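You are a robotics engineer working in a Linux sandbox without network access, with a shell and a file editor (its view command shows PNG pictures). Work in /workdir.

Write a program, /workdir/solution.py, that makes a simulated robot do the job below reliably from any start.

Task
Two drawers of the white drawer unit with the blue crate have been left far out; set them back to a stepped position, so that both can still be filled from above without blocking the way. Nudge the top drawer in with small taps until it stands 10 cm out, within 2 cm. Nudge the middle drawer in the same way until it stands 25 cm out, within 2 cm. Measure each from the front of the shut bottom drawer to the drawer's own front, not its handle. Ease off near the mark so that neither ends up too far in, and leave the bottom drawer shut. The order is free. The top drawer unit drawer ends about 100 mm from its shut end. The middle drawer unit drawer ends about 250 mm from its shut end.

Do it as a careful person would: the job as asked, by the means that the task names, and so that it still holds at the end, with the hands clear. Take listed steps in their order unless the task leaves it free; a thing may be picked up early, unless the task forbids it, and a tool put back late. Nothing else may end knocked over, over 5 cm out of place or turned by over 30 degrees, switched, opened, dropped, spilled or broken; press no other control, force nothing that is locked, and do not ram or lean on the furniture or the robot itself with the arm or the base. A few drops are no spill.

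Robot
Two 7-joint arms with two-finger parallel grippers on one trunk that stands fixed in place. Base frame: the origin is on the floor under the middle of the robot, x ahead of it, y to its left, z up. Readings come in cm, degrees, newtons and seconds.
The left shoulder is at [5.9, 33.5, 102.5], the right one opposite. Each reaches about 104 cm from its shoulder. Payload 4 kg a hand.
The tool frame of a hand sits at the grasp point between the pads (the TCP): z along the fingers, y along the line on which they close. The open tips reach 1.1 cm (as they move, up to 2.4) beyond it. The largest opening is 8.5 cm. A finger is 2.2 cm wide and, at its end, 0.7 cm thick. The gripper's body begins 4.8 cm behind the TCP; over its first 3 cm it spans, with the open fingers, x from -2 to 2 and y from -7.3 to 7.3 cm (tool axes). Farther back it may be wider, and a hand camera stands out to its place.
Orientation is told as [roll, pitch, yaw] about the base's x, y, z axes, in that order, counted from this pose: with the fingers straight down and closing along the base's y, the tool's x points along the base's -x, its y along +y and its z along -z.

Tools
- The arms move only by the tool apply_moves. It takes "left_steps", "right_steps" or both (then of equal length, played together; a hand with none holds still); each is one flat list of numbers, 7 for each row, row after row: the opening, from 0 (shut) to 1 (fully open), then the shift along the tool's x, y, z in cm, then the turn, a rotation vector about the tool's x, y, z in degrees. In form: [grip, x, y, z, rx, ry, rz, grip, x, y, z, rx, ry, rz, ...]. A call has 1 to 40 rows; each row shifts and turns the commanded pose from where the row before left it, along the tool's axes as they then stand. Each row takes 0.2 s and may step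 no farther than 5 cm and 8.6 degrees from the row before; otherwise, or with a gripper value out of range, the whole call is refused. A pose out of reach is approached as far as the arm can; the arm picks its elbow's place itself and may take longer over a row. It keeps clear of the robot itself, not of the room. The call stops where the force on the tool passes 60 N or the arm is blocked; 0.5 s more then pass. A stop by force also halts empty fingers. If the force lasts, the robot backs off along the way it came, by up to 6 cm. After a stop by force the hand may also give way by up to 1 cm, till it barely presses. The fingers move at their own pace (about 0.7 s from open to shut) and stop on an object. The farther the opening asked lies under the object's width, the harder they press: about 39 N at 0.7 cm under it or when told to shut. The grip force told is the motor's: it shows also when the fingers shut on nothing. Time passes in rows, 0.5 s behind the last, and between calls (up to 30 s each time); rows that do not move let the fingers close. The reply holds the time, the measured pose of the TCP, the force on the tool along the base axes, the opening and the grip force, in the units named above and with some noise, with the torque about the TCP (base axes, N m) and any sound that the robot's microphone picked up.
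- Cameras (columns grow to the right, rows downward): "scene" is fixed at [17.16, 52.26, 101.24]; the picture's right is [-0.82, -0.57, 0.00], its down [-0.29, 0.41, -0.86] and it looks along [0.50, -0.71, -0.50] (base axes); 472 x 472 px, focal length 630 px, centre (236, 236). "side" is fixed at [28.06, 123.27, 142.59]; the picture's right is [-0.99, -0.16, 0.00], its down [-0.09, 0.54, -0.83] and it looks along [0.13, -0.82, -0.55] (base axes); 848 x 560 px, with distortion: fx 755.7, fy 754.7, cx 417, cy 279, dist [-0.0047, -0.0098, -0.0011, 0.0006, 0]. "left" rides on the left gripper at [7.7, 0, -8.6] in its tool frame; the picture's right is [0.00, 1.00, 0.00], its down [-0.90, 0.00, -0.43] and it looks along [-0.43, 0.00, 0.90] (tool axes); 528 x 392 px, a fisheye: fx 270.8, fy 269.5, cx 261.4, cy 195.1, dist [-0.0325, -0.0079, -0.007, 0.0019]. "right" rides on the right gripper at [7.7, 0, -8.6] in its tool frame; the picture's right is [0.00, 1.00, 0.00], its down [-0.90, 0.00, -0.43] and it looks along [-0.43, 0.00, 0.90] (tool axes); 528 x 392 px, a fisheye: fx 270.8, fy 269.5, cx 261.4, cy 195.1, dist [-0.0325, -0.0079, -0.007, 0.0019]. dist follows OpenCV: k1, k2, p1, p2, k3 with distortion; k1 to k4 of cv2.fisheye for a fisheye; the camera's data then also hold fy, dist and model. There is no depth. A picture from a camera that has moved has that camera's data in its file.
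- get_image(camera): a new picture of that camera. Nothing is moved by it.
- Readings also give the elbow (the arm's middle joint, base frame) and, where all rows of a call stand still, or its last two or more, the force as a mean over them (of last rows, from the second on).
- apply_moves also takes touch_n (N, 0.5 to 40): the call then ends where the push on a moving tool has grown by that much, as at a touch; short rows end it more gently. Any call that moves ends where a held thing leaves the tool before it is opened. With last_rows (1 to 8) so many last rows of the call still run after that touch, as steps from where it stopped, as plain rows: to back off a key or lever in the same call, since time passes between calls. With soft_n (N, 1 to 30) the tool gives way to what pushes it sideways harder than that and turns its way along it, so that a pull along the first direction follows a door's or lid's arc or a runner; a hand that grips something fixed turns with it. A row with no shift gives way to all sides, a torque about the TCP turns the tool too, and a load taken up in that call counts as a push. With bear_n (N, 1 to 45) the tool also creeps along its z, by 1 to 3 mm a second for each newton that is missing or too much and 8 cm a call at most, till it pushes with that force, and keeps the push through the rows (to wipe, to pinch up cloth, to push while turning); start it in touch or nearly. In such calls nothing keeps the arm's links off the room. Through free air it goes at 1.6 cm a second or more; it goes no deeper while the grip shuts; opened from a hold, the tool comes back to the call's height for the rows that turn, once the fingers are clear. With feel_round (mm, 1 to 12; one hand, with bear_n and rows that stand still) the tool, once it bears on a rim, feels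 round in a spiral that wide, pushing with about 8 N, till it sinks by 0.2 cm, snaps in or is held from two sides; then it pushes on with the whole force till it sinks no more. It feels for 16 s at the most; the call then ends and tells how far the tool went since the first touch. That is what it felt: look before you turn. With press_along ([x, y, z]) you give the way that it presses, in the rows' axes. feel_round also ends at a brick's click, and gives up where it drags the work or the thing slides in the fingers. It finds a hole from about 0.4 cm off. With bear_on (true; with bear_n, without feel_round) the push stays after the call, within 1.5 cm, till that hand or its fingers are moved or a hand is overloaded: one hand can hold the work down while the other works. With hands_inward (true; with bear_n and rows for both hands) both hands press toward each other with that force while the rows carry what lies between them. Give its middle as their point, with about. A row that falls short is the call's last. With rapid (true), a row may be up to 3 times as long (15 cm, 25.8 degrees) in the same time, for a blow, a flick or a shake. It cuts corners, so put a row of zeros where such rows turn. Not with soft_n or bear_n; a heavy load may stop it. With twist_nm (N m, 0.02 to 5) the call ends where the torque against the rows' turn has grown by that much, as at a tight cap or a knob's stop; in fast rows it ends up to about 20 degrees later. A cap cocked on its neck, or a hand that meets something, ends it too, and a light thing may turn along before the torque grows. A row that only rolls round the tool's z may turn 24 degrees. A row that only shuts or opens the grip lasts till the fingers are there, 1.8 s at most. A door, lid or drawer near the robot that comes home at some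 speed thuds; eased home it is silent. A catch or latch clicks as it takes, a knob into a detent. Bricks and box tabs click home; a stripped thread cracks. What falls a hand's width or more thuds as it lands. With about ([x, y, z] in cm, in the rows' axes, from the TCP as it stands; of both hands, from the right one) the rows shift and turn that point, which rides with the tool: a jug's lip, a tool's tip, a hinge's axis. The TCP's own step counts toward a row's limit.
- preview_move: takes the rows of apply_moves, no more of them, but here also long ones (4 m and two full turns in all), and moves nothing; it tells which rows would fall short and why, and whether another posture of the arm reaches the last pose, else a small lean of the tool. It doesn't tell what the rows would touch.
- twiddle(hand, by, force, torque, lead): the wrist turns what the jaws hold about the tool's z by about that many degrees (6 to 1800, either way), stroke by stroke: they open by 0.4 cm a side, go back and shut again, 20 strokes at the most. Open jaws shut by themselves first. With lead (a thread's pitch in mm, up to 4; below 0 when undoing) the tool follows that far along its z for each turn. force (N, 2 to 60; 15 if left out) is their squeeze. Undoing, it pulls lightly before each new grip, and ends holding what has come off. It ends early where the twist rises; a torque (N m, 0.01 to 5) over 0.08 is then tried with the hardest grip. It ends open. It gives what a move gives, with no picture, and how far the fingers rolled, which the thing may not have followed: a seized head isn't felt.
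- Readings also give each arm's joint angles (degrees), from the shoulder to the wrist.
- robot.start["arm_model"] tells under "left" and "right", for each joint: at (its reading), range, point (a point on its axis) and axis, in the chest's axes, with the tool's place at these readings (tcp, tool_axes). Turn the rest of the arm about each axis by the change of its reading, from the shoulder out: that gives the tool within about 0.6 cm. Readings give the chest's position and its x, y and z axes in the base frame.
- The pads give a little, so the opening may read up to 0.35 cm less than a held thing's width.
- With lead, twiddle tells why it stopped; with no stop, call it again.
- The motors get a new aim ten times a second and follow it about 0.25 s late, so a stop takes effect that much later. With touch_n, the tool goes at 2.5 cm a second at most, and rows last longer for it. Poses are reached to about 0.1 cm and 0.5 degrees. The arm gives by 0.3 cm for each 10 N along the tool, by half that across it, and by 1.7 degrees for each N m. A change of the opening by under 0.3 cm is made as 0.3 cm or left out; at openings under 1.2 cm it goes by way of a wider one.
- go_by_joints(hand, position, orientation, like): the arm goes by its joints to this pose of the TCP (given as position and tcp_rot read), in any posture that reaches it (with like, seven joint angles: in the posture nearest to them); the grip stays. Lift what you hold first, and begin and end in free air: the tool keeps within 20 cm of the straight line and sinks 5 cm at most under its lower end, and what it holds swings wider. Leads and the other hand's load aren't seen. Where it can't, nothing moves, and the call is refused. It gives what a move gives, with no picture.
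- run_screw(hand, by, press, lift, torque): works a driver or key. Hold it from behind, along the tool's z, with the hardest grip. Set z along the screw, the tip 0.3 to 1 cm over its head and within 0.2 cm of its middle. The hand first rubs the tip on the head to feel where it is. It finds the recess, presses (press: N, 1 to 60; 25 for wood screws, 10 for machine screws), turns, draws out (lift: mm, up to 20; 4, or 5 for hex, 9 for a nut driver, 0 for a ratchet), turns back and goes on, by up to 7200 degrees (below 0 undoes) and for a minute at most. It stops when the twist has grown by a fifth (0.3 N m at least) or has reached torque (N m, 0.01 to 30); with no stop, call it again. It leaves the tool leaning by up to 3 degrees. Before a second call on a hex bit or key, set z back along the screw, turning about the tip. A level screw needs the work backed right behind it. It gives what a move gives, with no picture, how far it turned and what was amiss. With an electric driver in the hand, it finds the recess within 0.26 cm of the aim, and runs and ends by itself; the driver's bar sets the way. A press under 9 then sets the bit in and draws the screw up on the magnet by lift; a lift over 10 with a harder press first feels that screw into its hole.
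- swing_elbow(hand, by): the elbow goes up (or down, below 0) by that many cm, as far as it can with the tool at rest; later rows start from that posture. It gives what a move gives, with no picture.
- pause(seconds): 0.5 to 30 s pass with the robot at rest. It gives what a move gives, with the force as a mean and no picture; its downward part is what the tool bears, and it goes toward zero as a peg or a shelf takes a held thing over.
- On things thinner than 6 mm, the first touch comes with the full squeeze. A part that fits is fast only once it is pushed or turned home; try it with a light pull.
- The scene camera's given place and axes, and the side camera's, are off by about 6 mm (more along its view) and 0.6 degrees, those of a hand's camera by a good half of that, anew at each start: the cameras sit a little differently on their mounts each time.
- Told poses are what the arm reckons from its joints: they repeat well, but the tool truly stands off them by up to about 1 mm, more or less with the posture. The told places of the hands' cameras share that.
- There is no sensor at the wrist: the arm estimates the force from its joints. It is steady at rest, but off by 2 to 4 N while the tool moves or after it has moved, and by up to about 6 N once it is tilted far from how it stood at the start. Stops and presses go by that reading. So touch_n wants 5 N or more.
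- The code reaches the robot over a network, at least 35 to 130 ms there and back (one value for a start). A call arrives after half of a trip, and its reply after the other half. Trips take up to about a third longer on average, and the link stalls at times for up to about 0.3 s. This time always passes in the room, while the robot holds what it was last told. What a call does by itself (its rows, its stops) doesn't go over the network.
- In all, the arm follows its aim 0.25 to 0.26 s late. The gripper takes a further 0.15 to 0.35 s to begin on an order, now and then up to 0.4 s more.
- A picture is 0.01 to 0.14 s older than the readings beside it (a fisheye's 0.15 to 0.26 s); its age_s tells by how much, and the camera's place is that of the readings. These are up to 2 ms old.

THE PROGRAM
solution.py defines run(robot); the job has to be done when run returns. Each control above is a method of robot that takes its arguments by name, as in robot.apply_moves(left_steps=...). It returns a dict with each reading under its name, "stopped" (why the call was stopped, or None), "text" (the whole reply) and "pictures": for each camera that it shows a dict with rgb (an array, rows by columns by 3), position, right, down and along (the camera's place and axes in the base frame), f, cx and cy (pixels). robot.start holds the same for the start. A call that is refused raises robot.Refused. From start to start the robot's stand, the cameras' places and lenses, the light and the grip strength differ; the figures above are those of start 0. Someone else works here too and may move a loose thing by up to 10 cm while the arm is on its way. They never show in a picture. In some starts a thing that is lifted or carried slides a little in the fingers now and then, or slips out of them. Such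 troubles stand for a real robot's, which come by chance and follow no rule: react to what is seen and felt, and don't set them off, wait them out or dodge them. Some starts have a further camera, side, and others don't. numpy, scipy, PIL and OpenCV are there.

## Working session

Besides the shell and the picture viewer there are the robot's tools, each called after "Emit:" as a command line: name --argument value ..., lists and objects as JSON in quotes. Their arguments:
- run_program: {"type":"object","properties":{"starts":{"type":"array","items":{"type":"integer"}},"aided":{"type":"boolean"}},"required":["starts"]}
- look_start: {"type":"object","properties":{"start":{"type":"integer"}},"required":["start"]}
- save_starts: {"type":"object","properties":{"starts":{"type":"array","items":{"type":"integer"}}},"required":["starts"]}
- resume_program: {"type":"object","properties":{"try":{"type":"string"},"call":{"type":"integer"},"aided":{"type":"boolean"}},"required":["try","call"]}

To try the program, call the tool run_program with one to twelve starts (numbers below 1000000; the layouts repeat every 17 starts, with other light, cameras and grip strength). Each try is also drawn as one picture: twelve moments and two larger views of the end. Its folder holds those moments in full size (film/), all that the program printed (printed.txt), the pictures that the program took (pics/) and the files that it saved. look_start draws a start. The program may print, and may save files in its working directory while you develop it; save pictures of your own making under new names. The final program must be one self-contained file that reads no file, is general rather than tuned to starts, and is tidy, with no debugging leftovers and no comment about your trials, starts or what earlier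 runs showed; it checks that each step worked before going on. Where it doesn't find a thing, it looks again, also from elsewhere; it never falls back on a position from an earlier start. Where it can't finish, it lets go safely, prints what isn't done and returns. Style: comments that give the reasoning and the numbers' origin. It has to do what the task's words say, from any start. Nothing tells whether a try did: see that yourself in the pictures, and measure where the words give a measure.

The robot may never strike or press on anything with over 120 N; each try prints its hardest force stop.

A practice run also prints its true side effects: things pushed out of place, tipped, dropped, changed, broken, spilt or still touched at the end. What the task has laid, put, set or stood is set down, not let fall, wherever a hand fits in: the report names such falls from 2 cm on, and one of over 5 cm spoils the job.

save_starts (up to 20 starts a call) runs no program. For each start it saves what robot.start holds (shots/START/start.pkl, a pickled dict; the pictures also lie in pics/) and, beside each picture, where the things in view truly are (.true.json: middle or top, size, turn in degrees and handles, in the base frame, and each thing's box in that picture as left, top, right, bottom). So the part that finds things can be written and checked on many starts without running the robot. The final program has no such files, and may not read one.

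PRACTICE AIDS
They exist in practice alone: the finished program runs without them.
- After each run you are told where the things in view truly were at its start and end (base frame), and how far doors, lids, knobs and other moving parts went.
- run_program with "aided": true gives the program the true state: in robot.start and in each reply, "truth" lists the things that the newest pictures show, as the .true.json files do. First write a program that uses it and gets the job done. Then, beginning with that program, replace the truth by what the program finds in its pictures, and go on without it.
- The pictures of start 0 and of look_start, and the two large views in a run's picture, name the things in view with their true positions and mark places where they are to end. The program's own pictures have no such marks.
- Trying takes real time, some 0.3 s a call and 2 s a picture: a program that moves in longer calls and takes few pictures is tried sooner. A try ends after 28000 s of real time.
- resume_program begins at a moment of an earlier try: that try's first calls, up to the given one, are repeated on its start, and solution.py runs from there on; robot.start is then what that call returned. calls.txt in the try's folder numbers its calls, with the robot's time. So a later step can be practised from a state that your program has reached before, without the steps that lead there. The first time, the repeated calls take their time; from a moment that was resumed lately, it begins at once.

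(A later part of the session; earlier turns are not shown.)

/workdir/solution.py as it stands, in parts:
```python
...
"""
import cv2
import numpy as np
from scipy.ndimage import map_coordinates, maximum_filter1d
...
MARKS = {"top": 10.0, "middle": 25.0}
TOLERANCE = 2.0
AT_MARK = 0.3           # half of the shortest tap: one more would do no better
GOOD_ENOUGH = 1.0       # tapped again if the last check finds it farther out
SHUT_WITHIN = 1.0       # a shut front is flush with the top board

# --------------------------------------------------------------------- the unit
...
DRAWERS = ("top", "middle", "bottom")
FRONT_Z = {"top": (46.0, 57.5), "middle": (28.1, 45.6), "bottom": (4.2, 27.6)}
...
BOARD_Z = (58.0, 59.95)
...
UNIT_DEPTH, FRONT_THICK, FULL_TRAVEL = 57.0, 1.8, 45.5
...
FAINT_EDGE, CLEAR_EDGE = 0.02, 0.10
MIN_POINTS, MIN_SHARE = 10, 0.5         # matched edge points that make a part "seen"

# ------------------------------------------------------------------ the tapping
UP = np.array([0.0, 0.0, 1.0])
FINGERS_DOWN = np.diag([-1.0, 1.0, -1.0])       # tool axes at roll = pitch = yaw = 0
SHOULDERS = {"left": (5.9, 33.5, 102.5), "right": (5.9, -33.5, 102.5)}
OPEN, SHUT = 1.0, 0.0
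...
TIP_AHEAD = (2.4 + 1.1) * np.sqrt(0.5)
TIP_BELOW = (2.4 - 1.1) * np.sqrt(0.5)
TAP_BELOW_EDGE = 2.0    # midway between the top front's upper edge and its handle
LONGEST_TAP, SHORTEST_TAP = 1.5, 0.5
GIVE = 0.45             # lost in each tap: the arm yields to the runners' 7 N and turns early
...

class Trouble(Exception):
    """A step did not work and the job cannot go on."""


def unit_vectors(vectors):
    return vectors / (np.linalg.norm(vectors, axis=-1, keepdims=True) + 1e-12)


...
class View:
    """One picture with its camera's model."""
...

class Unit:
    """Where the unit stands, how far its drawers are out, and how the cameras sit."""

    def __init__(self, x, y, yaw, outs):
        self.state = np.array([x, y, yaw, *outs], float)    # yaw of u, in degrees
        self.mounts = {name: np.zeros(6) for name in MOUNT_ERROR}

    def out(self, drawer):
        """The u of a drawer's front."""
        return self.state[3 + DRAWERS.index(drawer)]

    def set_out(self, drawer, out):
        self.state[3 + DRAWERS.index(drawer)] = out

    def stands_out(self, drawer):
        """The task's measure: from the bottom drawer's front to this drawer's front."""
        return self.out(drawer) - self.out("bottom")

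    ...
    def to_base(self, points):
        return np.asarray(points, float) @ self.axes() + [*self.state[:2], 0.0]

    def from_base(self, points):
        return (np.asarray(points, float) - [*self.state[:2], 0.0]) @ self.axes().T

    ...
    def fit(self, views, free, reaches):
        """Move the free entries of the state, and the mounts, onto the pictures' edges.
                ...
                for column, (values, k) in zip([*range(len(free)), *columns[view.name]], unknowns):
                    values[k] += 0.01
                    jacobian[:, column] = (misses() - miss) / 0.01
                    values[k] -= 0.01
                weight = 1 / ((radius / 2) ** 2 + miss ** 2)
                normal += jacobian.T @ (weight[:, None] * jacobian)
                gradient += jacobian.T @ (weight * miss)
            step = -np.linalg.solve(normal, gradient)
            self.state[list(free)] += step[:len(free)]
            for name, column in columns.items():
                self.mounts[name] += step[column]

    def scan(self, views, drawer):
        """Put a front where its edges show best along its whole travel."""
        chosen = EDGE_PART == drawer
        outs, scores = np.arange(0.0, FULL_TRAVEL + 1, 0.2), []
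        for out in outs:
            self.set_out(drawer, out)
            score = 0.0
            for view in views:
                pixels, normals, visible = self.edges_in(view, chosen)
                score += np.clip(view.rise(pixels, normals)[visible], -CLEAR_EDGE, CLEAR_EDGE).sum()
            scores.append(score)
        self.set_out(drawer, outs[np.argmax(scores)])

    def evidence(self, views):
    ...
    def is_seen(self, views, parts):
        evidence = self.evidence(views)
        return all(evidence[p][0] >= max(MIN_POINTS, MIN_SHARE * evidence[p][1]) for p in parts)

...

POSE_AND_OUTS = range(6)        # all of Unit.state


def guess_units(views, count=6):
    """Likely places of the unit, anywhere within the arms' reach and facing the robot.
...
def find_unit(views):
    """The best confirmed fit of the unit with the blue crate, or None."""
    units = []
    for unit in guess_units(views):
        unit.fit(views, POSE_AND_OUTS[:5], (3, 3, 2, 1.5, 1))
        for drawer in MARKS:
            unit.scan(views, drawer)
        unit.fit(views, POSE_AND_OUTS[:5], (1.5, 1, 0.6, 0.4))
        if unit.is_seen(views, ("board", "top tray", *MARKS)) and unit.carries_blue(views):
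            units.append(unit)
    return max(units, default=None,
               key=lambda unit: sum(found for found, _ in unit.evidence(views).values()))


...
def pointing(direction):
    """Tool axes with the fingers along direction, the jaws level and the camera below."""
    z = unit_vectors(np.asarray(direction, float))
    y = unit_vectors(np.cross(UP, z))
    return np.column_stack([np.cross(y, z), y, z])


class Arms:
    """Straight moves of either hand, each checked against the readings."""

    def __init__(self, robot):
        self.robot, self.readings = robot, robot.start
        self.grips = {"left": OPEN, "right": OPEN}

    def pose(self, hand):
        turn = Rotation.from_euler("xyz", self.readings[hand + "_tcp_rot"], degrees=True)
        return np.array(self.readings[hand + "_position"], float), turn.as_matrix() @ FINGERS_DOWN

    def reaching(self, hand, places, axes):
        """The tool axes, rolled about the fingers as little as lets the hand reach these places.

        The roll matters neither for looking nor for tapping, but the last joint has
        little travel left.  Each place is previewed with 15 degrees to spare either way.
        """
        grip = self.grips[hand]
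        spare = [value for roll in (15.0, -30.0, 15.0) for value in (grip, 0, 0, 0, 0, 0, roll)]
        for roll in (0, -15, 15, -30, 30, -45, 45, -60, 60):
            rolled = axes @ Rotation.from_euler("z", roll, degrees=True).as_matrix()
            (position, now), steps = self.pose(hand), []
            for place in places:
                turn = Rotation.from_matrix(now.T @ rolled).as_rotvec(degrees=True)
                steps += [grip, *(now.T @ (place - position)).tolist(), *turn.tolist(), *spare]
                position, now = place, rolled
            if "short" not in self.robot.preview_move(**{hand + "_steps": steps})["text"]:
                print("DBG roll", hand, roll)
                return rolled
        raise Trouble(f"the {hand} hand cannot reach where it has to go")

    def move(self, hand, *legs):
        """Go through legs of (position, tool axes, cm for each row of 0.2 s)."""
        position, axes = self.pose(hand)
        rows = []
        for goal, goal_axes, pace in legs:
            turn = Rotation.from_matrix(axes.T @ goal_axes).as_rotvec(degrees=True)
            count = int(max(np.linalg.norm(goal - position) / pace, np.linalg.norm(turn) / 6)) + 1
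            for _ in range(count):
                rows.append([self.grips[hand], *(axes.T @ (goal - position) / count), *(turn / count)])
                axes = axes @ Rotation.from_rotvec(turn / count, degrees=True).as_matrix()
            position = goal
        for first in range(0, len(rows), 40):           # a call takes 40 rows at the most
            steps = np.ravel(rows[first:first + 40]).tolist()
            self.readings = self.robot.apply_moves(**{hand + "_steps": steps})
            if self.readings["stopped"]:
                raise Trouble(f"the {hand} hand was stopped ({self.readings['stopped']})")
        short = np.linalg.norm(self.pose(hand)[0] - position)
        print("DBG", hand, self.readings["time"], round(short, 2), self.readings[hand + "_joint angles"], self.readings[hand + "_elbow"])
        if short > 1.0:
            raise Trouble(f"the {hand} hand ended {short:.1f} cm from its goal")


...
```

```bash
cd /workdir; cp solution.py dev/v1_debug.py; python3 - <<'E'
s=open('solution.py').read()
head=s[:s.index("class Arms:")]
tail='''class Arms:
    """Straight moves of either hand, each checked against the readings."""

    def __init__(self, robot):
        self.robot, self.readings = robot, robot.start
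        self.grips = {"left": OPEN, "right": OPEN}

    def pose(self, hand):
        turn = Rotation.from_euler("xyz", self.readings[hand + "_tcp_rot"], degrees=True)
        return np.array(self.readings[hand + "_position"], float), turn.as_matrix() @ FINGERS_DOWN

    def move(self, hand, *legs):
        """Go through legs of (place, tool axes, cm for each row of 0.2 s)."""
        position, axes = self.pose(hand)
        rows = []
        for place, goal_axes, pace in legs:
            shift, turn = place - position, turn_between(axes, goal_axes)
            count = int(max(np.linalg.norm(shift) / pace, np.linalg.norm(turn) / TURN_PACE)) + 1
            for _ in range(count):
                rows.append([self.grips[hand], *(shift @ axes / count), *(turn / count)])
                axes = axes @ Rotation.from_rotvec(turn / count, degrees=True).as_matrix()
            position = place
        for first in range(0, len(rows), 40):           # a call takes 40 rows at the most
            steps = np.ravel(rows[first:first + 40]).tolist()
            self.readings = self.robot.apply_moves(**{hand + "_steps": steps})
            if self.readings["stopped"]:
                raise Trouble(f"the {hand} hand was stopped ({self.readings['stopped']})")
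        short = np.linalg.norm(self.pose(hand)[0] - position)
        if short > 1.0:                                 # ten times the arm's usual error
            raise OutOfReach(f"the {hand} hand ended {short:.1f} cm from its goal")

    def reaches(self, hand, places, goal_axes):
        """Whether the hand gets to these places with 15 degrees of roll to spare either way."""
        grip, (position, axes), rows = self.grips[hand], self.pose(hand), []
        for place in places:
            rows.append([grip, *((place - position) @ axes), *turn_between(axes, goal_axes)])
            rows += [[grip, 0, 0, 0, 0, 0, roll] for roll in (15, -30, 15)]
            position, axes = place, goal_axes
        preview = self.robot.preview_move(**{hand + "_steps": np.ravel(rows).tolist()})
        return "every row is in reach" in preview["text"]

    def point(self, hand, direction, place, then=()):
        """Travel to a place, fingers along direction, in a posture that also reaches `then`.

        The last joint has little travel left, and the roll about the fingers matters
        neither for looking nor for tapping.  So the smallest roll that works is taken.
        Returns the tool axes.
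        """
        for roll in (0, -15, 15, -30, 30, -45, 45):
            axes = pointing(direction) @ Rotation.from_euler("z", roll, degrees=True).as_matrix()
            if self.reaches(hand, [place, *then], axes):
                with suppress(OutOfReach):              # the arm may pick another posture
                    self.move(hand, (place, axes, TRAVEL_PACE))
                    return axes
        raise OutOfReach(f"the {hand} hand cannot reach where it has to go")


# ======================================================================= the job
class Job:
    """Find the unit, then tap and check one drawer after the other."""

    def __init__(self, robot):
        self.robot, self.arms = robot, Arms(robot)
        self.cameras = list(robot.start["pictures"])
        self.unit = self.tapper = self.watcher = None
        self.watcher_side = 1.0     # the sign of v on the watching hand's side
        self.give = FIRST_GIVE

    def look(self, cameras):
        return [View(name, self.robot.get_image(camera=name)["pictures"][name]) for name in cameras]

    def look_at_rest(self):
        """All cameras, once the hands have settled: a picture is up to 0.26 s old."""
        self.robot.pause(seconds=0.5)
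        return self.look(self.cameras)

    def find(self):
        """Find the unit, and share out the work between the hands."""
        views = [View(name, picture) for name, picture in self.robot.start["pictures"].items()]
        self.unit = find_unit(views)
        # Failing that, the hands look again from higher up and farther back: the only
        # ways to go in a room that is not known yet.
        homes = {hand: self.arms.pose(hand)[0] for hand in SHOULDERS}
        for higher, back, lean in ((18, 0, 0.3), (20, 4, 0.7), (8, 6, 0.1)):
            if self.unit is not None:
                break
            for hand, home in homes.items():
                outward = unit_vectors((home - SHOULDERS[hand]) * (1, 1, 0))
                with suppress(OutOfReach):
                    self.arms.point(hand, lean * outward - UP, home + higher * UP - back * outward)
            views += self.look_at_rest()
            self.unit = find_unit(views)
        if self.unit is None:
            raise Trouble("the drawer unit with the blue crate was not found")
        # The arm whose shoulder is more nearly before the drawers pushes them straight.
        aside = {hand: self.unit.from_base(shoulder)[1] for hand, shoulder in SHOULDERS.items()}
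        self.tapper, self.watcher = sorted(aside, key=lambda hand: abs(aside[hand]))
        self.watcher_side = np.sign(aside[self.watcher] - aside[self.tapper])
        self.arms.grips[self.tapper] = SHUT

    def tap_direction(self):
        return -self.unit.axes()[0] - UP

    def survey(self):
        """Measure all three fronts, with both hands well clear of the drawers.

        The watching hand hangs beside the open trays: only from there does the bottom
        front show, and the other two are seen edge on.  It keeps 20 cm or more before
        the unit, clear of whatever stands next to it.  If a front does not show, it
        looks from elsewhere.
        """
        mirror = (1, self.watcher_side, 1)
        with suppress(OutOfReach):                      # only a place to wait
            self.arms.point(self.tapper, self.tap_direction(),
                            self.unit.to_base((FULL_TRAVEL, 0, TRAVEL_Z)))
        for lookout in LOOKOUTS:
            place, target = self.unit.to_base(np.multiply([lookout, LOOK_AT], mirror))
            with suppress(OutOfReach):
                self.arms.point(self.watcher, target - place, place)
            views, unit = self.look_at_rest(), deepcopy(self.unit)
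            for drawer in MARKS:
                unit.scan(views, drawer)
            unit.fit(views, POSE + [OUT[drawer] for drawer in DRAWERS], (1.5, 1, 1, 0.6, 0.4, 0.4))
            if unit.is_seen(views, ("board", "top tray", *DRAWERS)):
                self.unit = unit
                return
        raise Trouble("the three drawer fronts could not be made out")

    def measure(self, drawer, expected):
        """Measure one drawer against the rest of the unit, with more cameras if need be.

        False if its front does not show, or is farther from where it is expected
        than one tap could explain.
        """
        for cameras in ([self.watcher], self.cameras):
            views, unit = self.look(cameras), deepcopy(self.unit)
            unit.scan(views, drawer)
            unit.fit(views, [OUT[drawer]], (1, 0.6, 0.4, 0.4))
            as_expected = abs(unit.out(drawer) - expected) < DEEPEST_TAP
            if as_expected and unit.is_seen(views, ("board", drawer)):
                self.unit = unit
                return True
        return False

    def to_go(self, drawer):
        return self.unit.stands_out(drawer) - MARKS[drawer]

    def nudge(self, drawer):
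        """Tap a drawer in to its mark; ends early if the measure after a tap is in doubt."""

        def tips_at(u, z=FRONT_Z[drawer][1] - TAP_BELOW_EDGE):
            """The TCP's place for fingertips before the middle of the unit."""
            return self.unit.to_base((u + TIP_AHEAD, 0.0, z + TIP_BELOW))

        # The hand comes down at a slant, so that it stays off the front's upper edge.
        front = self.unit.out(drawer)
        above, ready = tips_at(front + 3 * BACK_OFF, TRAVEL_Z), tips_at(front + BACK_OFF)
        axes = self.arms.point(self.tapper, self.tap_direction(), above,
                               then=(ready, tips_at(MARKS[drawer] - self.give)))
        if not self.measure(drawer, front):
            return
        self.arms.move(self.tapper, (ready, axes, NEAR_PACE))
        idle_taps = 0
        while self.to_go(drawer) > AT_MARK:
            # A third of the way left, in about one row: ever shorter and slower taps.
            length = np.clip(self.to_go(drawer) / 3, SHORTEST_TAP, LONGEST_TAP)
            depth = min(length + self.give, DEEPEST_TAP)
            front = self.unit.out(drawer)
            self.arms.move(self.tapper, (tips_at(front - depth), axes, length),
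                           (tips_at(front - length + BACK_OFF), axes, NEAR_PACE))
            if not self.measure(drawer, front - length):
                return
            moved = front - self.unit.out(drawer)
            self.give = (self.give + depth - moved) / 2
            idle_taps += moved < SHORTEST_TAP / 3
            if idle_taps == MAX_IDLE_TAPS:
                raise Trouble(f"the {drawer} drawer does not follow the taps")

    def withdraw(self):
        """Take the tapping hand straight back from the front, then up over the drawers."""
        position, axes = self.arms.pose(self.tapper)
        if position[2] < TRAVEL_Z - 1:
            back = position + 2 * BACK_OFF * self.unit.axes()[0]
            up = np.array([*back[:2], TRAVEL_Z])
            self.arms.move(self.tapper, (back, axes, NEAR_PACE), (up, axes, TRAVEL_PACE))

    def do(self):
        self.find()
        self.survey()
        for _ in range(MAX_ROUNDS):
            too_far_out = [drawer for drawer in MARKS if self.to_go(drawer) > GOOD_ENOUGH]
            if not too_far_out:
                return
            self.nudge(too_far_out[0])
            self.withdraw()
            self.survey()

    def faults(self):
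        """What the last measures show as not done."""
        if self.unit is None:
            return ["neither drawer was moved"]
        faults = [f"the {drawer} drawer is {self.unit.stands_out(drawer):.1f} cm out, not {mark:g}"
                  for drawer, mark in MARKS.items() if abs(self.to_go(drawer)) > TOLERANCE]
        if self.unit.out("bottom") > SHUT_WITHIN:
            faults.append("the bottom drawer is not shut")
        return faults


def run(robot):
    job = Job(robot)
    try:
        job.do()
        faults = job.faults()
    except (Trouble, robot.Refused) as trouble:
        print(f"Stopped: {trouble}.")
        faults = job.faults() or ["the last check of the drawers"]
        if job.tapper is not None:
            try:
                job.withdraw()
            except (Trouble, robot.Refused) as further:
                faults.append(f"the hand may not be clear ({further})")
    if faults:
        print("Not done: " + "; ".join(faults) + ".")
    else:
        outs = (f"{drawer} drawer {job.unit.stands_out(drawer):.1f} cm out" for drawer in MARKS)
        print("Done: " + ", ".join(outs) + ", bottom drawer shut.")
'''
def rep(a,b):
    global head
    assert head.count(a)==1,a
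    head=head.replace(a,b)
rep('import cv2\n','from contextlib import suppress\nfrom copy import deepcopy\n\nimport cv2\n')
rep('''AT_MARK = 0.3           # half of the shortest tap: one more would do no better
GOOD_ENOUGH = 1.0       # tapped again if the last check finds it farther out
SHUT_WITHIN = 1.0       # a shut front is flush with the top board
''','''AT_MARK = 0.3           # about half of the shortest tap: one more would do no better
GOOD_ENOUGH = 1.0       # half the tolerance: a drawer found farther out is tapped again
SHUT_WITHIN = 1.0       # a shut front is flush with the top board
MAX_ROUNDS = 6          # of tapping and checking: three for each drawer
''')
rep('''MIN_POINTS, MIN_SHARE = 10, 0.5         # matched edge points that make a part "seen"
''','''# A part is seen if this many of its edge points match, and this share of those that
# should show: more than chance gives, yet an arm may hide half of the part.
MIN_POINTS, MIN_SHARE = 10, 0.4
# Places for the watching hand (u, v, z), and the point that it looks at, from which
# all fronts fit into the part of its picture that its fingers leave free.
LOOKOUTS = ((24, 28, 82), (20, 32, 74), (28, 25, 88))
LOOK_AT = (15, 10, 40)
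''')
old=head[head.index("LONGEST_TAP, SHORTEST_TAP"):head.index("class Trouble")]
rep(old,'''# Even the longest tap is shorter than the tolerance.  Its 7.5 cm/s are too slow to
# set the drawer coasting or to topple what stands in it.
LONGEST_TAP, SHORTEST_TAP = 1.5, 0.5
# A tap moves the drawer by less than its depth: the arm yields to the runners' 7 N
# and turns back early.  This first figure for the loss is corrected after each tap.
FIRST_GIVE = 0.45
DEEPEST_TAP = 2.0       # the arm yields 0.25 cm for each 10 N: 80 N at most, even in a jam
MAX_IDLE_TAPS = 5       # a drawer that stays put this often is stuck, and is not forced
BACK_OFF = 2.0          # air between fingertips and front after each tap
TRAVEL_Z = BOARD_Z[1] + 9.0             # the hand and its camera pass over open drawers
TRAVEL_PACE, NEAR_PACE = 3.0, 2.0       # cm for each row, of the 5 allowed
TURN_PACE = 6.0                         # degrees for each row, of the 8.6 allowed


''')
rep('''def unit_vectors(vectors):''','''class OutOfReach(Trouble):
    """A hand does not get to a pose, without having hit anything."""


def unit_vectors(vectors):''')
rep('''POSE_AND_OUTS = range(6)        # all of Unit.state


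''','')
rep('''

class Unit:''','''
POSE, OUT = [0, 1, 2], {"top": 3, "middle": 4, "bottom": 5}     # entries of Unit.state


class Unit:''')
rep('''        return self.state[3 + DRAWERS.index(drawer)]

    def set_out(self, drawer, out):
        self.state[3 + DRAWERS.index(drawer)] = out
''','''        return self.state[OUT[drawer]]
''')
rep("            self.set_out(drawer, out)\n","            self.state[OUT[drawer]] = out\n")
rep("        self.set_out(drawer, outs[np.argmax(scores)])\n","        self.state[OUT[drawer]] = outs[np.argmax(scores)]\n")
rep("self.state[list(free)]","self.state[free]")
rep('''    units = []
    for unit in guess_units(views):
        unit.fit(views, POSE_AND_OUTS[:5], (3, 3, 2, 1.5, 1))''','''    units, free = [], POSE + [OUT[drawer] for drawer in MARKS]
    for unit in guess_units(views):
        unit.fit(views, free, (3, 3, 2, 1.5, 1))''')
rep("unit.fit(views, POSE_AND_OUTS[:5], (1.5","unit.fit(views, free, (1.5")
head+='''def turn_between(axes, goal_axes):
    """The rotation vector, in degrees about the tool's axes, that leads to goal_axes."""
    return Rotation.from_matrix(axes.T @ goal_axes).as_rotvec(degrees=True)


'''
open('solution.py','w').write(head+tail)
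E
awk 'length>100{print FILENAME":"FNR": "length}' solution.py; python3 -c "import solution"; sed -n 1,345p solution.py
```

```text
solution.py:216: 101
solution.py:217: 104
solution.py:246: 103
solution.py:355: 101
"""Tap the top and middle drawers of the white drawer unit in to a stepped position.

The unit is found by fitting a model of its boards to the edges in the pictures.
One hand then holds its camera beside the drawers, where the shut bottom front
shows, and the two open fronts are measured from that front.  The other hand taps
with its shut fingertips.  The drawer is measured after every tap, and the taps get
shorter and slower near the mark.

Lengths are in cm.  The unit's frame has its origin on the floor under the middle
of the top board's front edge: u points the way the drawers open, v across, z up.
"""
from contextlib import suppress
from copy import deepcopy

import cv2
import numpy as np
from scipy.ndimage import map_coordinates, maximum_filter1d
from scipy.spatial.transform import Rotation

# ---------------------------------------------------------------------- the job
# Top first: at 25 cm the middle front must not lie under the top drawer, or the
# hand could not come down to it.
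MARKS = {"top": 10.0, "middle": 25.0}
TOLERANCE = 2.0
AT_MARK = 0.3           # about half of the shortest tap: one more would do no better
GOOD_ENOUGH = 1.0       # half the tolerance: a drawer found farther out is tapped again
SHUT_WITHIN = 1.0       # a shut front is flush with the top board
MAX_ROUNDS = 6          # of tapping and checking: three for each drawer

# --------------------------------------------------------------------- the unit
# Sizes of this piece of furniture, triangulated from pictures to about 1 mm.
# Where it stands and how far its drawers are out is measured on the spot.
DRAWERS = ("top", "middle", "bottom")
FRONT_Z = {"top": (46.0, 57.5), "middle": (28.1, 45.6), "bottom": (4.2, 27.6)}
TRAY_Z = {"top": (48.0, 54.85), "middle": (30.0, 42.5)}
BOARD_Z = (58.0, 59.95)
UNIT_HALF, FRONT_HALF = 21.0, 20.85     # half widths
TRAY_HALF = (16.55, 17.8)               # inner and outer face of a tray's wall
UNIT_DEPTH, FRONT_THICK, FULL_TRAVEL = 57.0, 1.8, 45.5

# ------------------------------------------------------------------- the vision
# Mounting error of a camera for each axis, in degrees (turn) and cm (shift): the
# stated 0.6 degrees and 6 mm, and a good half of that on a hand.
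MOUNT_ERROR = {"scene": 0.4, "side": 0.4, "left": 0.22, "right": 0.22}
# Edges, in log brightness per pixel: grain stays under the first figure, and
# beyond the second a stronger edge is no better evidence.
FAINT_EDGE, CLEAR_EDGE = 0.02, 0.10
# A part is seen if this many of its edge points match, and this share of those that
# should show: more than chance gives, yet an arm may hide half of the part.
MIN_POINTS, MIN_SHARE = 10, 0.4
# Places for the watching hand (u, v, z), and the point that it looks at, from which
# all fronts fit into the part of its picture that its fingers leave free.
LOOKOUTS = ((24, 28, 82), (20, 32, 74), (28, 25, 88))
LOOK_AT = (15, 10, 40)

# ------------------------------------------------------------------ the tapping
UP = np.array([0.0, 0.0, 1.0])
FINGERS_DOWN = np.diag([-1.0, 1.0, -1.0])       # tool axes at roll = pitch = yaw = 0
SHOULDERS = {"left": (5.9, 33.5, 102.5), "right": (5.9, -33.5, 102.5)}
OPEN, SHUT = 1.0, 0.0
# The fingers lean 45 degrees, so that the hand clears both front and handle.  Shut,
# they reach 2.4 beyond the TCP and are 2.2 wide; the upper corner touches first.
TIP_AHEAD = (2.4 + 1.1) * np.sqrt(0.5)
TIP_BELOW = (2.4 - 1.1) * np.sqrt(0.5)
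TAP_BELOW_EDGE = 2.0    # midway between the top front's upper edge and its handle
# Even the longest tap is shorter than the tolerance.  Its 7.5 cm/s are too slow to
# set the drawer coasting or to topple what stands in it.
LONGEST_TAP, SHORTEST_TAP = 1.5, 0.5
# A tap moves the drawer by less than its depth: the arm yields to the runners' 7 N
# and turns back early.  This first figure for the loss is corrected after each tap.
FIRST_GIVE = 0.45
DEEPEST_TAP = 2.0       # the arm yields 0.25 cm for each 10 N: 80 N at most, even in a jam
MAX_IDLE_TAPS = 5       # a drawer that stays put this often is stuck, and is not forced
BACK_OFF = 2.0          # air between fingertips and front after each tap
TRAVEL_Z = BOARD_Z[1] + 9.0             # the hand and its camera pass over open drawers
TRAVEL_PACE, NEAR_PACE = 3.0, 2.0       # cm for each row, of the 5 allowed
TURN_PACE = 6.0                         # degrees for each row, of the 8.6 allowed


class Trouble(Exception):
    """A step did not work and the job cannot go on."""


class OutOfReach(Trouble):
    """A hand does not get to a pose, without having hit anything."""


def unit_vectors(vectors):
    return vectors / (np.linalg.norm(vectors, axis=-1, keepdims=True) + 1e-12)


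# ===================================================================== pictures
class View:
    """One picture with its camera's model."""

    def __init__(self, name, picture):
        self.name, self.picture = name, picture
        self.eye = np.asarray(picture["position"], float)
        self.axes = np.array([picture["right"], picture["down"], picture["along"]], float)
        self.rgb = np.asarray(picture["rgb"], np.float32)
        grey = self.rgb.mean(axis=2)
        # In log brightness an edge is equally strong in any light.
        self.light = cv2.GaussianBlur(np.log(grey + 10.0), (0, 0), 0.6)
        self.slope = [cv2.Sobel(self.light, -1, dx, 1 - dx) / 8 for dx in (1, 0)]
        # Black grippers and the fisheye's rim make strong edges that are not the unit's.
        black = cv2.blur(grey, (5, 5)) < 0.25 * np.percentile(grey, 90)
        self.usable = cv2.erode((~black).astype(np.uint8), np.ones((7, 7), np.uint8),
                                borderValue=0)

    def project(self, points, mount=np.zeros(6)):
        """Pixels of base-frame points; mount corrects the camera's turn and place."""
        turn = Rotation.from_rotvec(mount[:3], degrees=True).as_matrix()
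        x, y, z = np.moveaxis((points - self.eye) @ (turn @ self.axes).T + mount[3:], -1, 0)
        pic = self.picture
        if pic.get("model") == "fisheye":
            radius = np.hypot(x, y) + 1e-9
            angle = np.minimum(np.arctan2(radius, z), 1.4)      # beyond this is the rim
            scale = angle * np.polyval([*pic["dist"][::-1], 1.0], angle ** 2) / radius
            x, y = x * scale, y * scale
        else:
            k1, k2, p1, p2, k3 = pic.get("dist", np.zeros(5))
            x, y = x / np.maximum(z, 1e-3), y / np.maximum(z, 1e-3)
            r2 = np.minimum(x * x + y * y, 1.0)                 # the polynomial folds outside
            scale = np.polyval([k3, k2, k1, 1.0], r2)
            x, y = (x * scale + 2 * p1 * x * y + p2 * (r2 + 2 * x * x),
                    y * scale + 2 * p2 * x * y + p1 * (r2 + 2 * y * y))
        return np.stack([pic["f"] * x + pic["cx"], pic.get("fy", pic["f"]) * y + pic["cy"]], -1)

    @staticmethod
    def sample(image, pixels, order=1):
        return map_coordinates(image, [pixels[..., 1], pixels[..., 0]], order=order)

    def shows(self, pixels):
        return self.sample(self.usable, pixels, order=0) > 0

    def rise(self, pixels, normals):
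        """How fast the picture brightens along the normals at these pixels."""
        return sum(self.sample(self.slope[k], pixels) * normals[..., k] for k in (0, 1))


# ================================================================ the unit model
def model_edges():
    """Points on the unit's telling edges, with all drawers shut.

    Light comes from above, so upward faces are brighter than their surroundings and
    a front is brighter than the shade under it.  Knowing the bright side keeps the
    two edges of a thin board apart.  Returns the points, the edges' directions,
    the directions toward the bright side, and the name of each point's part.
    """
    rows = []

    def add(part, start, end, bright, count):
        start, end = np.array(start, float), np.array(end, float)
        for share in (np.arange(count) + 0.5) / count:
            rows.append((start + share * (end - start), unit_vectors(end - start), bright, part))

    def add_board(part, half, depth, low, high, count):
        add(part, (0, -half, high), (0, half, high), (-1, 0, 0), count)
        add(part, (0, -half, low), (0, half, low), (0, 0, 1), count)
        for side in (-1, 1):
            add(part, (-depth, side * half, high), (0, side * half, high), (0, -side, 0), 3)

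    add_board("board", UNIT_HALF, 8.0, *BOARD_Z, 24)    # farther back stands the crate
    for drawer in DRAWERS:
        count = 48 if drawer == "bottom" else 24        # only its ends ever show
        low, high = FRONT_Z[drawer]
        add_board(drawer, FRONT_HALF, FRONT_THICK, low, high, count)
        add(drawer, (-FRONT_THICK, -FRONT_HALF, high), (-FRONT_THICK, FRONT_HALF, high),
            (1, 0, 0), count)
    for drawer, (_, rim) in TRAY_Z.items():
        for side in (-1, 1):
            for half, inward in zip(TRAY_HALF, (1, -1)):
                add(drawer + " tray", (-FULL_TRAVEL, side * half, rim), (-3, side * half, rim),
                    (0, side * inward, 0), 16)
    return [np.array(column) for column in zip(*rows)]


EDGE_POINT, EDGE_ALONG, EDGE_BRIGHT, EDGE_PART = model_edges()
EDGE_RIDES = np.array([[part.startswith(d) for d in DRAWERS] for part in EDGE_PART], float)

POSE, OUT = [0, 1, 2], {"top": 3, "middle": 4, "bottom": 5}     # entries of Unit.state


class Unit:
    """Where the unit stands, how far its drawers are out, and how the cameras sit."""

    def __init__(self, x, y, yaw, outs):
        self.state = np.array([x, y, yaw, *outs], float)    # yaw of u, in degrees
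        self.mounts = {name: np.zeros(6) for name in MOUNT_ERROR}

    def out(self, drawer):
        """The u of a drawer's front."""
        return self.state[OUT[drawer]]

    def stands_out(self, drawer):
        """The task's measure: from the bottom drawer's front to this drawer's front."""
        return self.out(drawer) - self.out("bottom")

    def axes(self):
        """Rows u, v, z in the base frame."""
        return Rotation.from_euler("z", self.state[2], degrees=True).as_matrix().T

    def to_base(self, points):
        return np.asarray(points, float) @ self.axes() + [*self.state[:2], 0.0]

    def from_base(self, points):
        return (np.asarray(points, float) - [*self.state[:2], 0.0]) @ self.axes().T

    def edge_points(self):
        return EDGE_POINT + np.outer(EDGE_RIDES @ self.state[3:], (1, 0, 0))

    def hides(self, points, eye):
        """Which points (unit frame) lie behind the unit's own boards, seen from eye."""
        boxes = [(-UNIT_DEPTH, 0, UNIT_HALF, *BOARD_Z),
                 (-UNIT_DEPTH, -FRONT_THICK, UNIT_HALF, 0, BOARD_Z[0])]
        boxes += [(self.out(d) - FRONT_THICK, self.out(d), FRONT_HALF, *FRONT_Z[d]) for d in DRAWERS]
        boxes += [(-UNIT_DEPTH, self.out(d) - FRONT_THICK, TRAY_HALF[1], *z) for d, z in TRAY_Z.items()]
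        back, front, half, low, high = np.array(boxes).T
        # The boxes are shrunk by a hair, so that none hides its own edges.
        corners = np.array([np.c_[back, -half, low] + 0.03, np.c_[front, half, high] - 0.03])
        crossings = (corners[:, :, None] - points) / (eye - points + 1e-9)
        enter, leave = crossings.min(axis=0).max(axis=-1), crossings.max(axis=0).min(axis=-1)
        return ((enter < leave) & (leave > 0) & (enter < 1)).any(axis=0)

    def edges_in(self, view, chosen=slice(None)):
        """Pixels of the model's edge points, normals toward the bright side, visibility."""
        points, mount = self.edge_points()[chosen], self.mounts[view.name]
        steps = np.array([0 * points, EDGE_ALONG[chosen], EDGE_BRIGHT[chosen]])
        pixels, ahead, bright = view.project(self.to_base(points + 0.1 * steps), mount)
        normals = unit_vectors(ahead - pixels)[:, ::-1] * (-1, 1)
        normals *= np.sign(np.sum((bright - pixels) * normals, axis=1))[:, None]
        return pixels, normals, view.shows(pixels) & ~self.hides(points, self.from_base(view.eye))

    def match(self, view, reach):
        """Look up to reach cm across each model edge for an edge of the picture.

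        Returns which points should show, which were found, and for these their
        pixels, their normals and the search radius in pixels.
        """
        pixels, normals, visible = self.edges_in(view)
        distance = np.linalg.norm(self.to_base(self.edge_points()) - view.eye, axis=1)
        radius = np.maximum(reach * view.picture["f"] / distance, 1.5)
        across = np.linspace(-1, 1, 41)
        line = pixels[:, None] + (radius[:, None] * across)[..., None] * normals[:, None]
        along = normals[:, None, ::-1] * (1, -1)        # three lines side by side, against grain
        rise = np.mean([view.rise(line + k * along, normals[:, None]) for k in (-1.5, 0, 1.5)], axis=0)
        peak = (rise > FAINT_EDGE) & (rise == maximum_filter1d(rise, 3, axis=1))
        peak[:, [0, -1]] = False
        merit = peak * np.minimum(rise, CLEAR_EDGE) * np.exp(-across ** 2)      # near ones first
        found = visible & peak.any(axis=1)
        best = line[np.arange(len(line)), merit.argmax(axis=1)]
        return visible, found, best[found], normals[found], radius[found]

    def fit(self, views, free, reaches):
        """Move the free entries of the state, and the mounts, onto the pictures' edges.

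        A Gauss-Newton step follows each search, with narrowing reach.  Edges that
        belong to other things lose their weight (Cauchy), and each mount is held
        to its stated error.
        """
        names = sorted({view.name for view in views})
        size = len(free) + 6 * len(names)
        for reach in reaches:
            # Slight damping keeps a part that no picture shows where it is.
            normal, gradient = 0.1 * np.eye(size), np.zeros(size)
            columns = {name: len(free) + 6 * k + np.arange(6) for k, name in enumerate(names)}
            for name, column in columns.items():
                normal[column, column] += MOUNT_ERROR[name] ** -2
                gradient[column] += self.mounts[name] * MOUNT_ERROR[name] ** -2
            for view in views:
                _, found, pixels, normals, radius = self.match(view, reach)
                mount = self.mounts[view.name]

                def misses():
                    points = self.to_base(self.edge_points()[found])
                    return np.sum((view.project(points, mount) - pixels) * normals, axis=1)

                miss, jacobian = misses(), np.zeros((found.sum(), size))
                unknowns = [(self.state, k) for k in free] + [(mount, k) for k in range(6)]
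                for column, (values, k) in zip([*range(len(free)), *columns[view.name]], unknowns):
                    values[k] += 0.01
                    jacobian[:, column] = (misses() - miss) / 0.01
                    values[k] -= 0.01
                weight = 1 / ((radius / 2) ** 2 + miss ** 2)
                normal += jacobian.T @ (weight[:, None] * jacobian)
                gradient += jacobian.T @ (weight * miss)
            step = -np.linalg.solve(normal, gradient)
            self.state[free] += step[:len(free)]
            for name, column in columns.items():
                self.mounts[name] += step[column]

    def scan(self, views, drawer):
        """Put a front where its edges show best along its whole travel."""
        chosen = EDGE_PART == drawer
        outs, scores = np.arange(0.0, FULL_TRAVEL + 1, 0.2), []
        for out in outs:
            self.state[OUT[drawer]] = out
            score = 0.0
            for view in views:
                pixels, normals, visible = self.edges_in(view, chosen)
                score += np.clip(view.rise(pixels, normals)[visible], -CLEAR_EDGE, CLEAR_EDGE).sum()
            scores.append(score)
        self.state[OUT[drawer]] = outs[np.argmax(scores)]

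    def evidence(self, views):
        """For each part: its edge points that the pictures confirm, and those that should show."""
        matches = [self.match(view, 0.0)[:2] for view in views]
        visible, found = np.sum(matches, axis=0)
        return {part: (found[EDGE_PART == part].sum(), visible[EDGE_PART == part].sum())
                for part in np.unique(EDGE_PART)}

    def is_seen(self, views, parts):
        evidence = self.evidence(views)
        return all(evidence[p][0] >= max(MIN_POINTS, MIN_SHARE * evidence[p][1]) for p in parts)

    def carries_blue(self, views):
        """Whether some picture shows blue in the space over the top board."""
        space = np.mgrid[-45:-4:4, -18:19:4, BOARD_Z[1] + 2:BOARD_Z[1] + 15:4].reshape(3, -1).T
        blue_points = 0
        for view in views:
            pixels = view.project(self.to_base(space))
            red, green, blue = (view.sample(view.rgb[..., k], pixels) for k in range(3))
            blue_points += np.sum((blue > 1.7 * red + 5) & (blue > 1.2 * green))
        return blue_points >= 0.05 * len(space)


def guess_units(views, count=6):
    """Likely places of the unit, anywhere within the arms' reach and facing the robot.

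    The pictures are laid flat at the heights of the unit's edges, where these fall
    together whichever camera took them.  A unit is the board's two steps from bright
    to dark, the top tray's walls leading from it, and two bright strips before it.
    """
    cell, middle, span = 0.6, np.array([70.0, 0.0]), 110.0
    ticks = np.arange(-span, span, cell)
    floor = middle + np.stack(np.meshgrid(ticks, ticks, indexing="ij"), -1)
    slopes = []
    for height in (TRAY_Z["top"][1], *BOARD_Z, FRONT_Z["top"][1], FRONT_Z["middle"][1]):
        total = np.zeros(floor.shape, np.float32)
        for view in views:
            pixels = view.project(np.dstack([floor, np.full(floor.shape[:2], height)]))
            slope = np.dstack(np.gradient(view.sample(view.light, pixels)))
            strength = np.linalg.norm(slope, axis=2, keepdims=True)
            total += view.shows(pixels)[..., None] * slope / (strength + CLEAR_EDGE)
        slopes.append(total)
```

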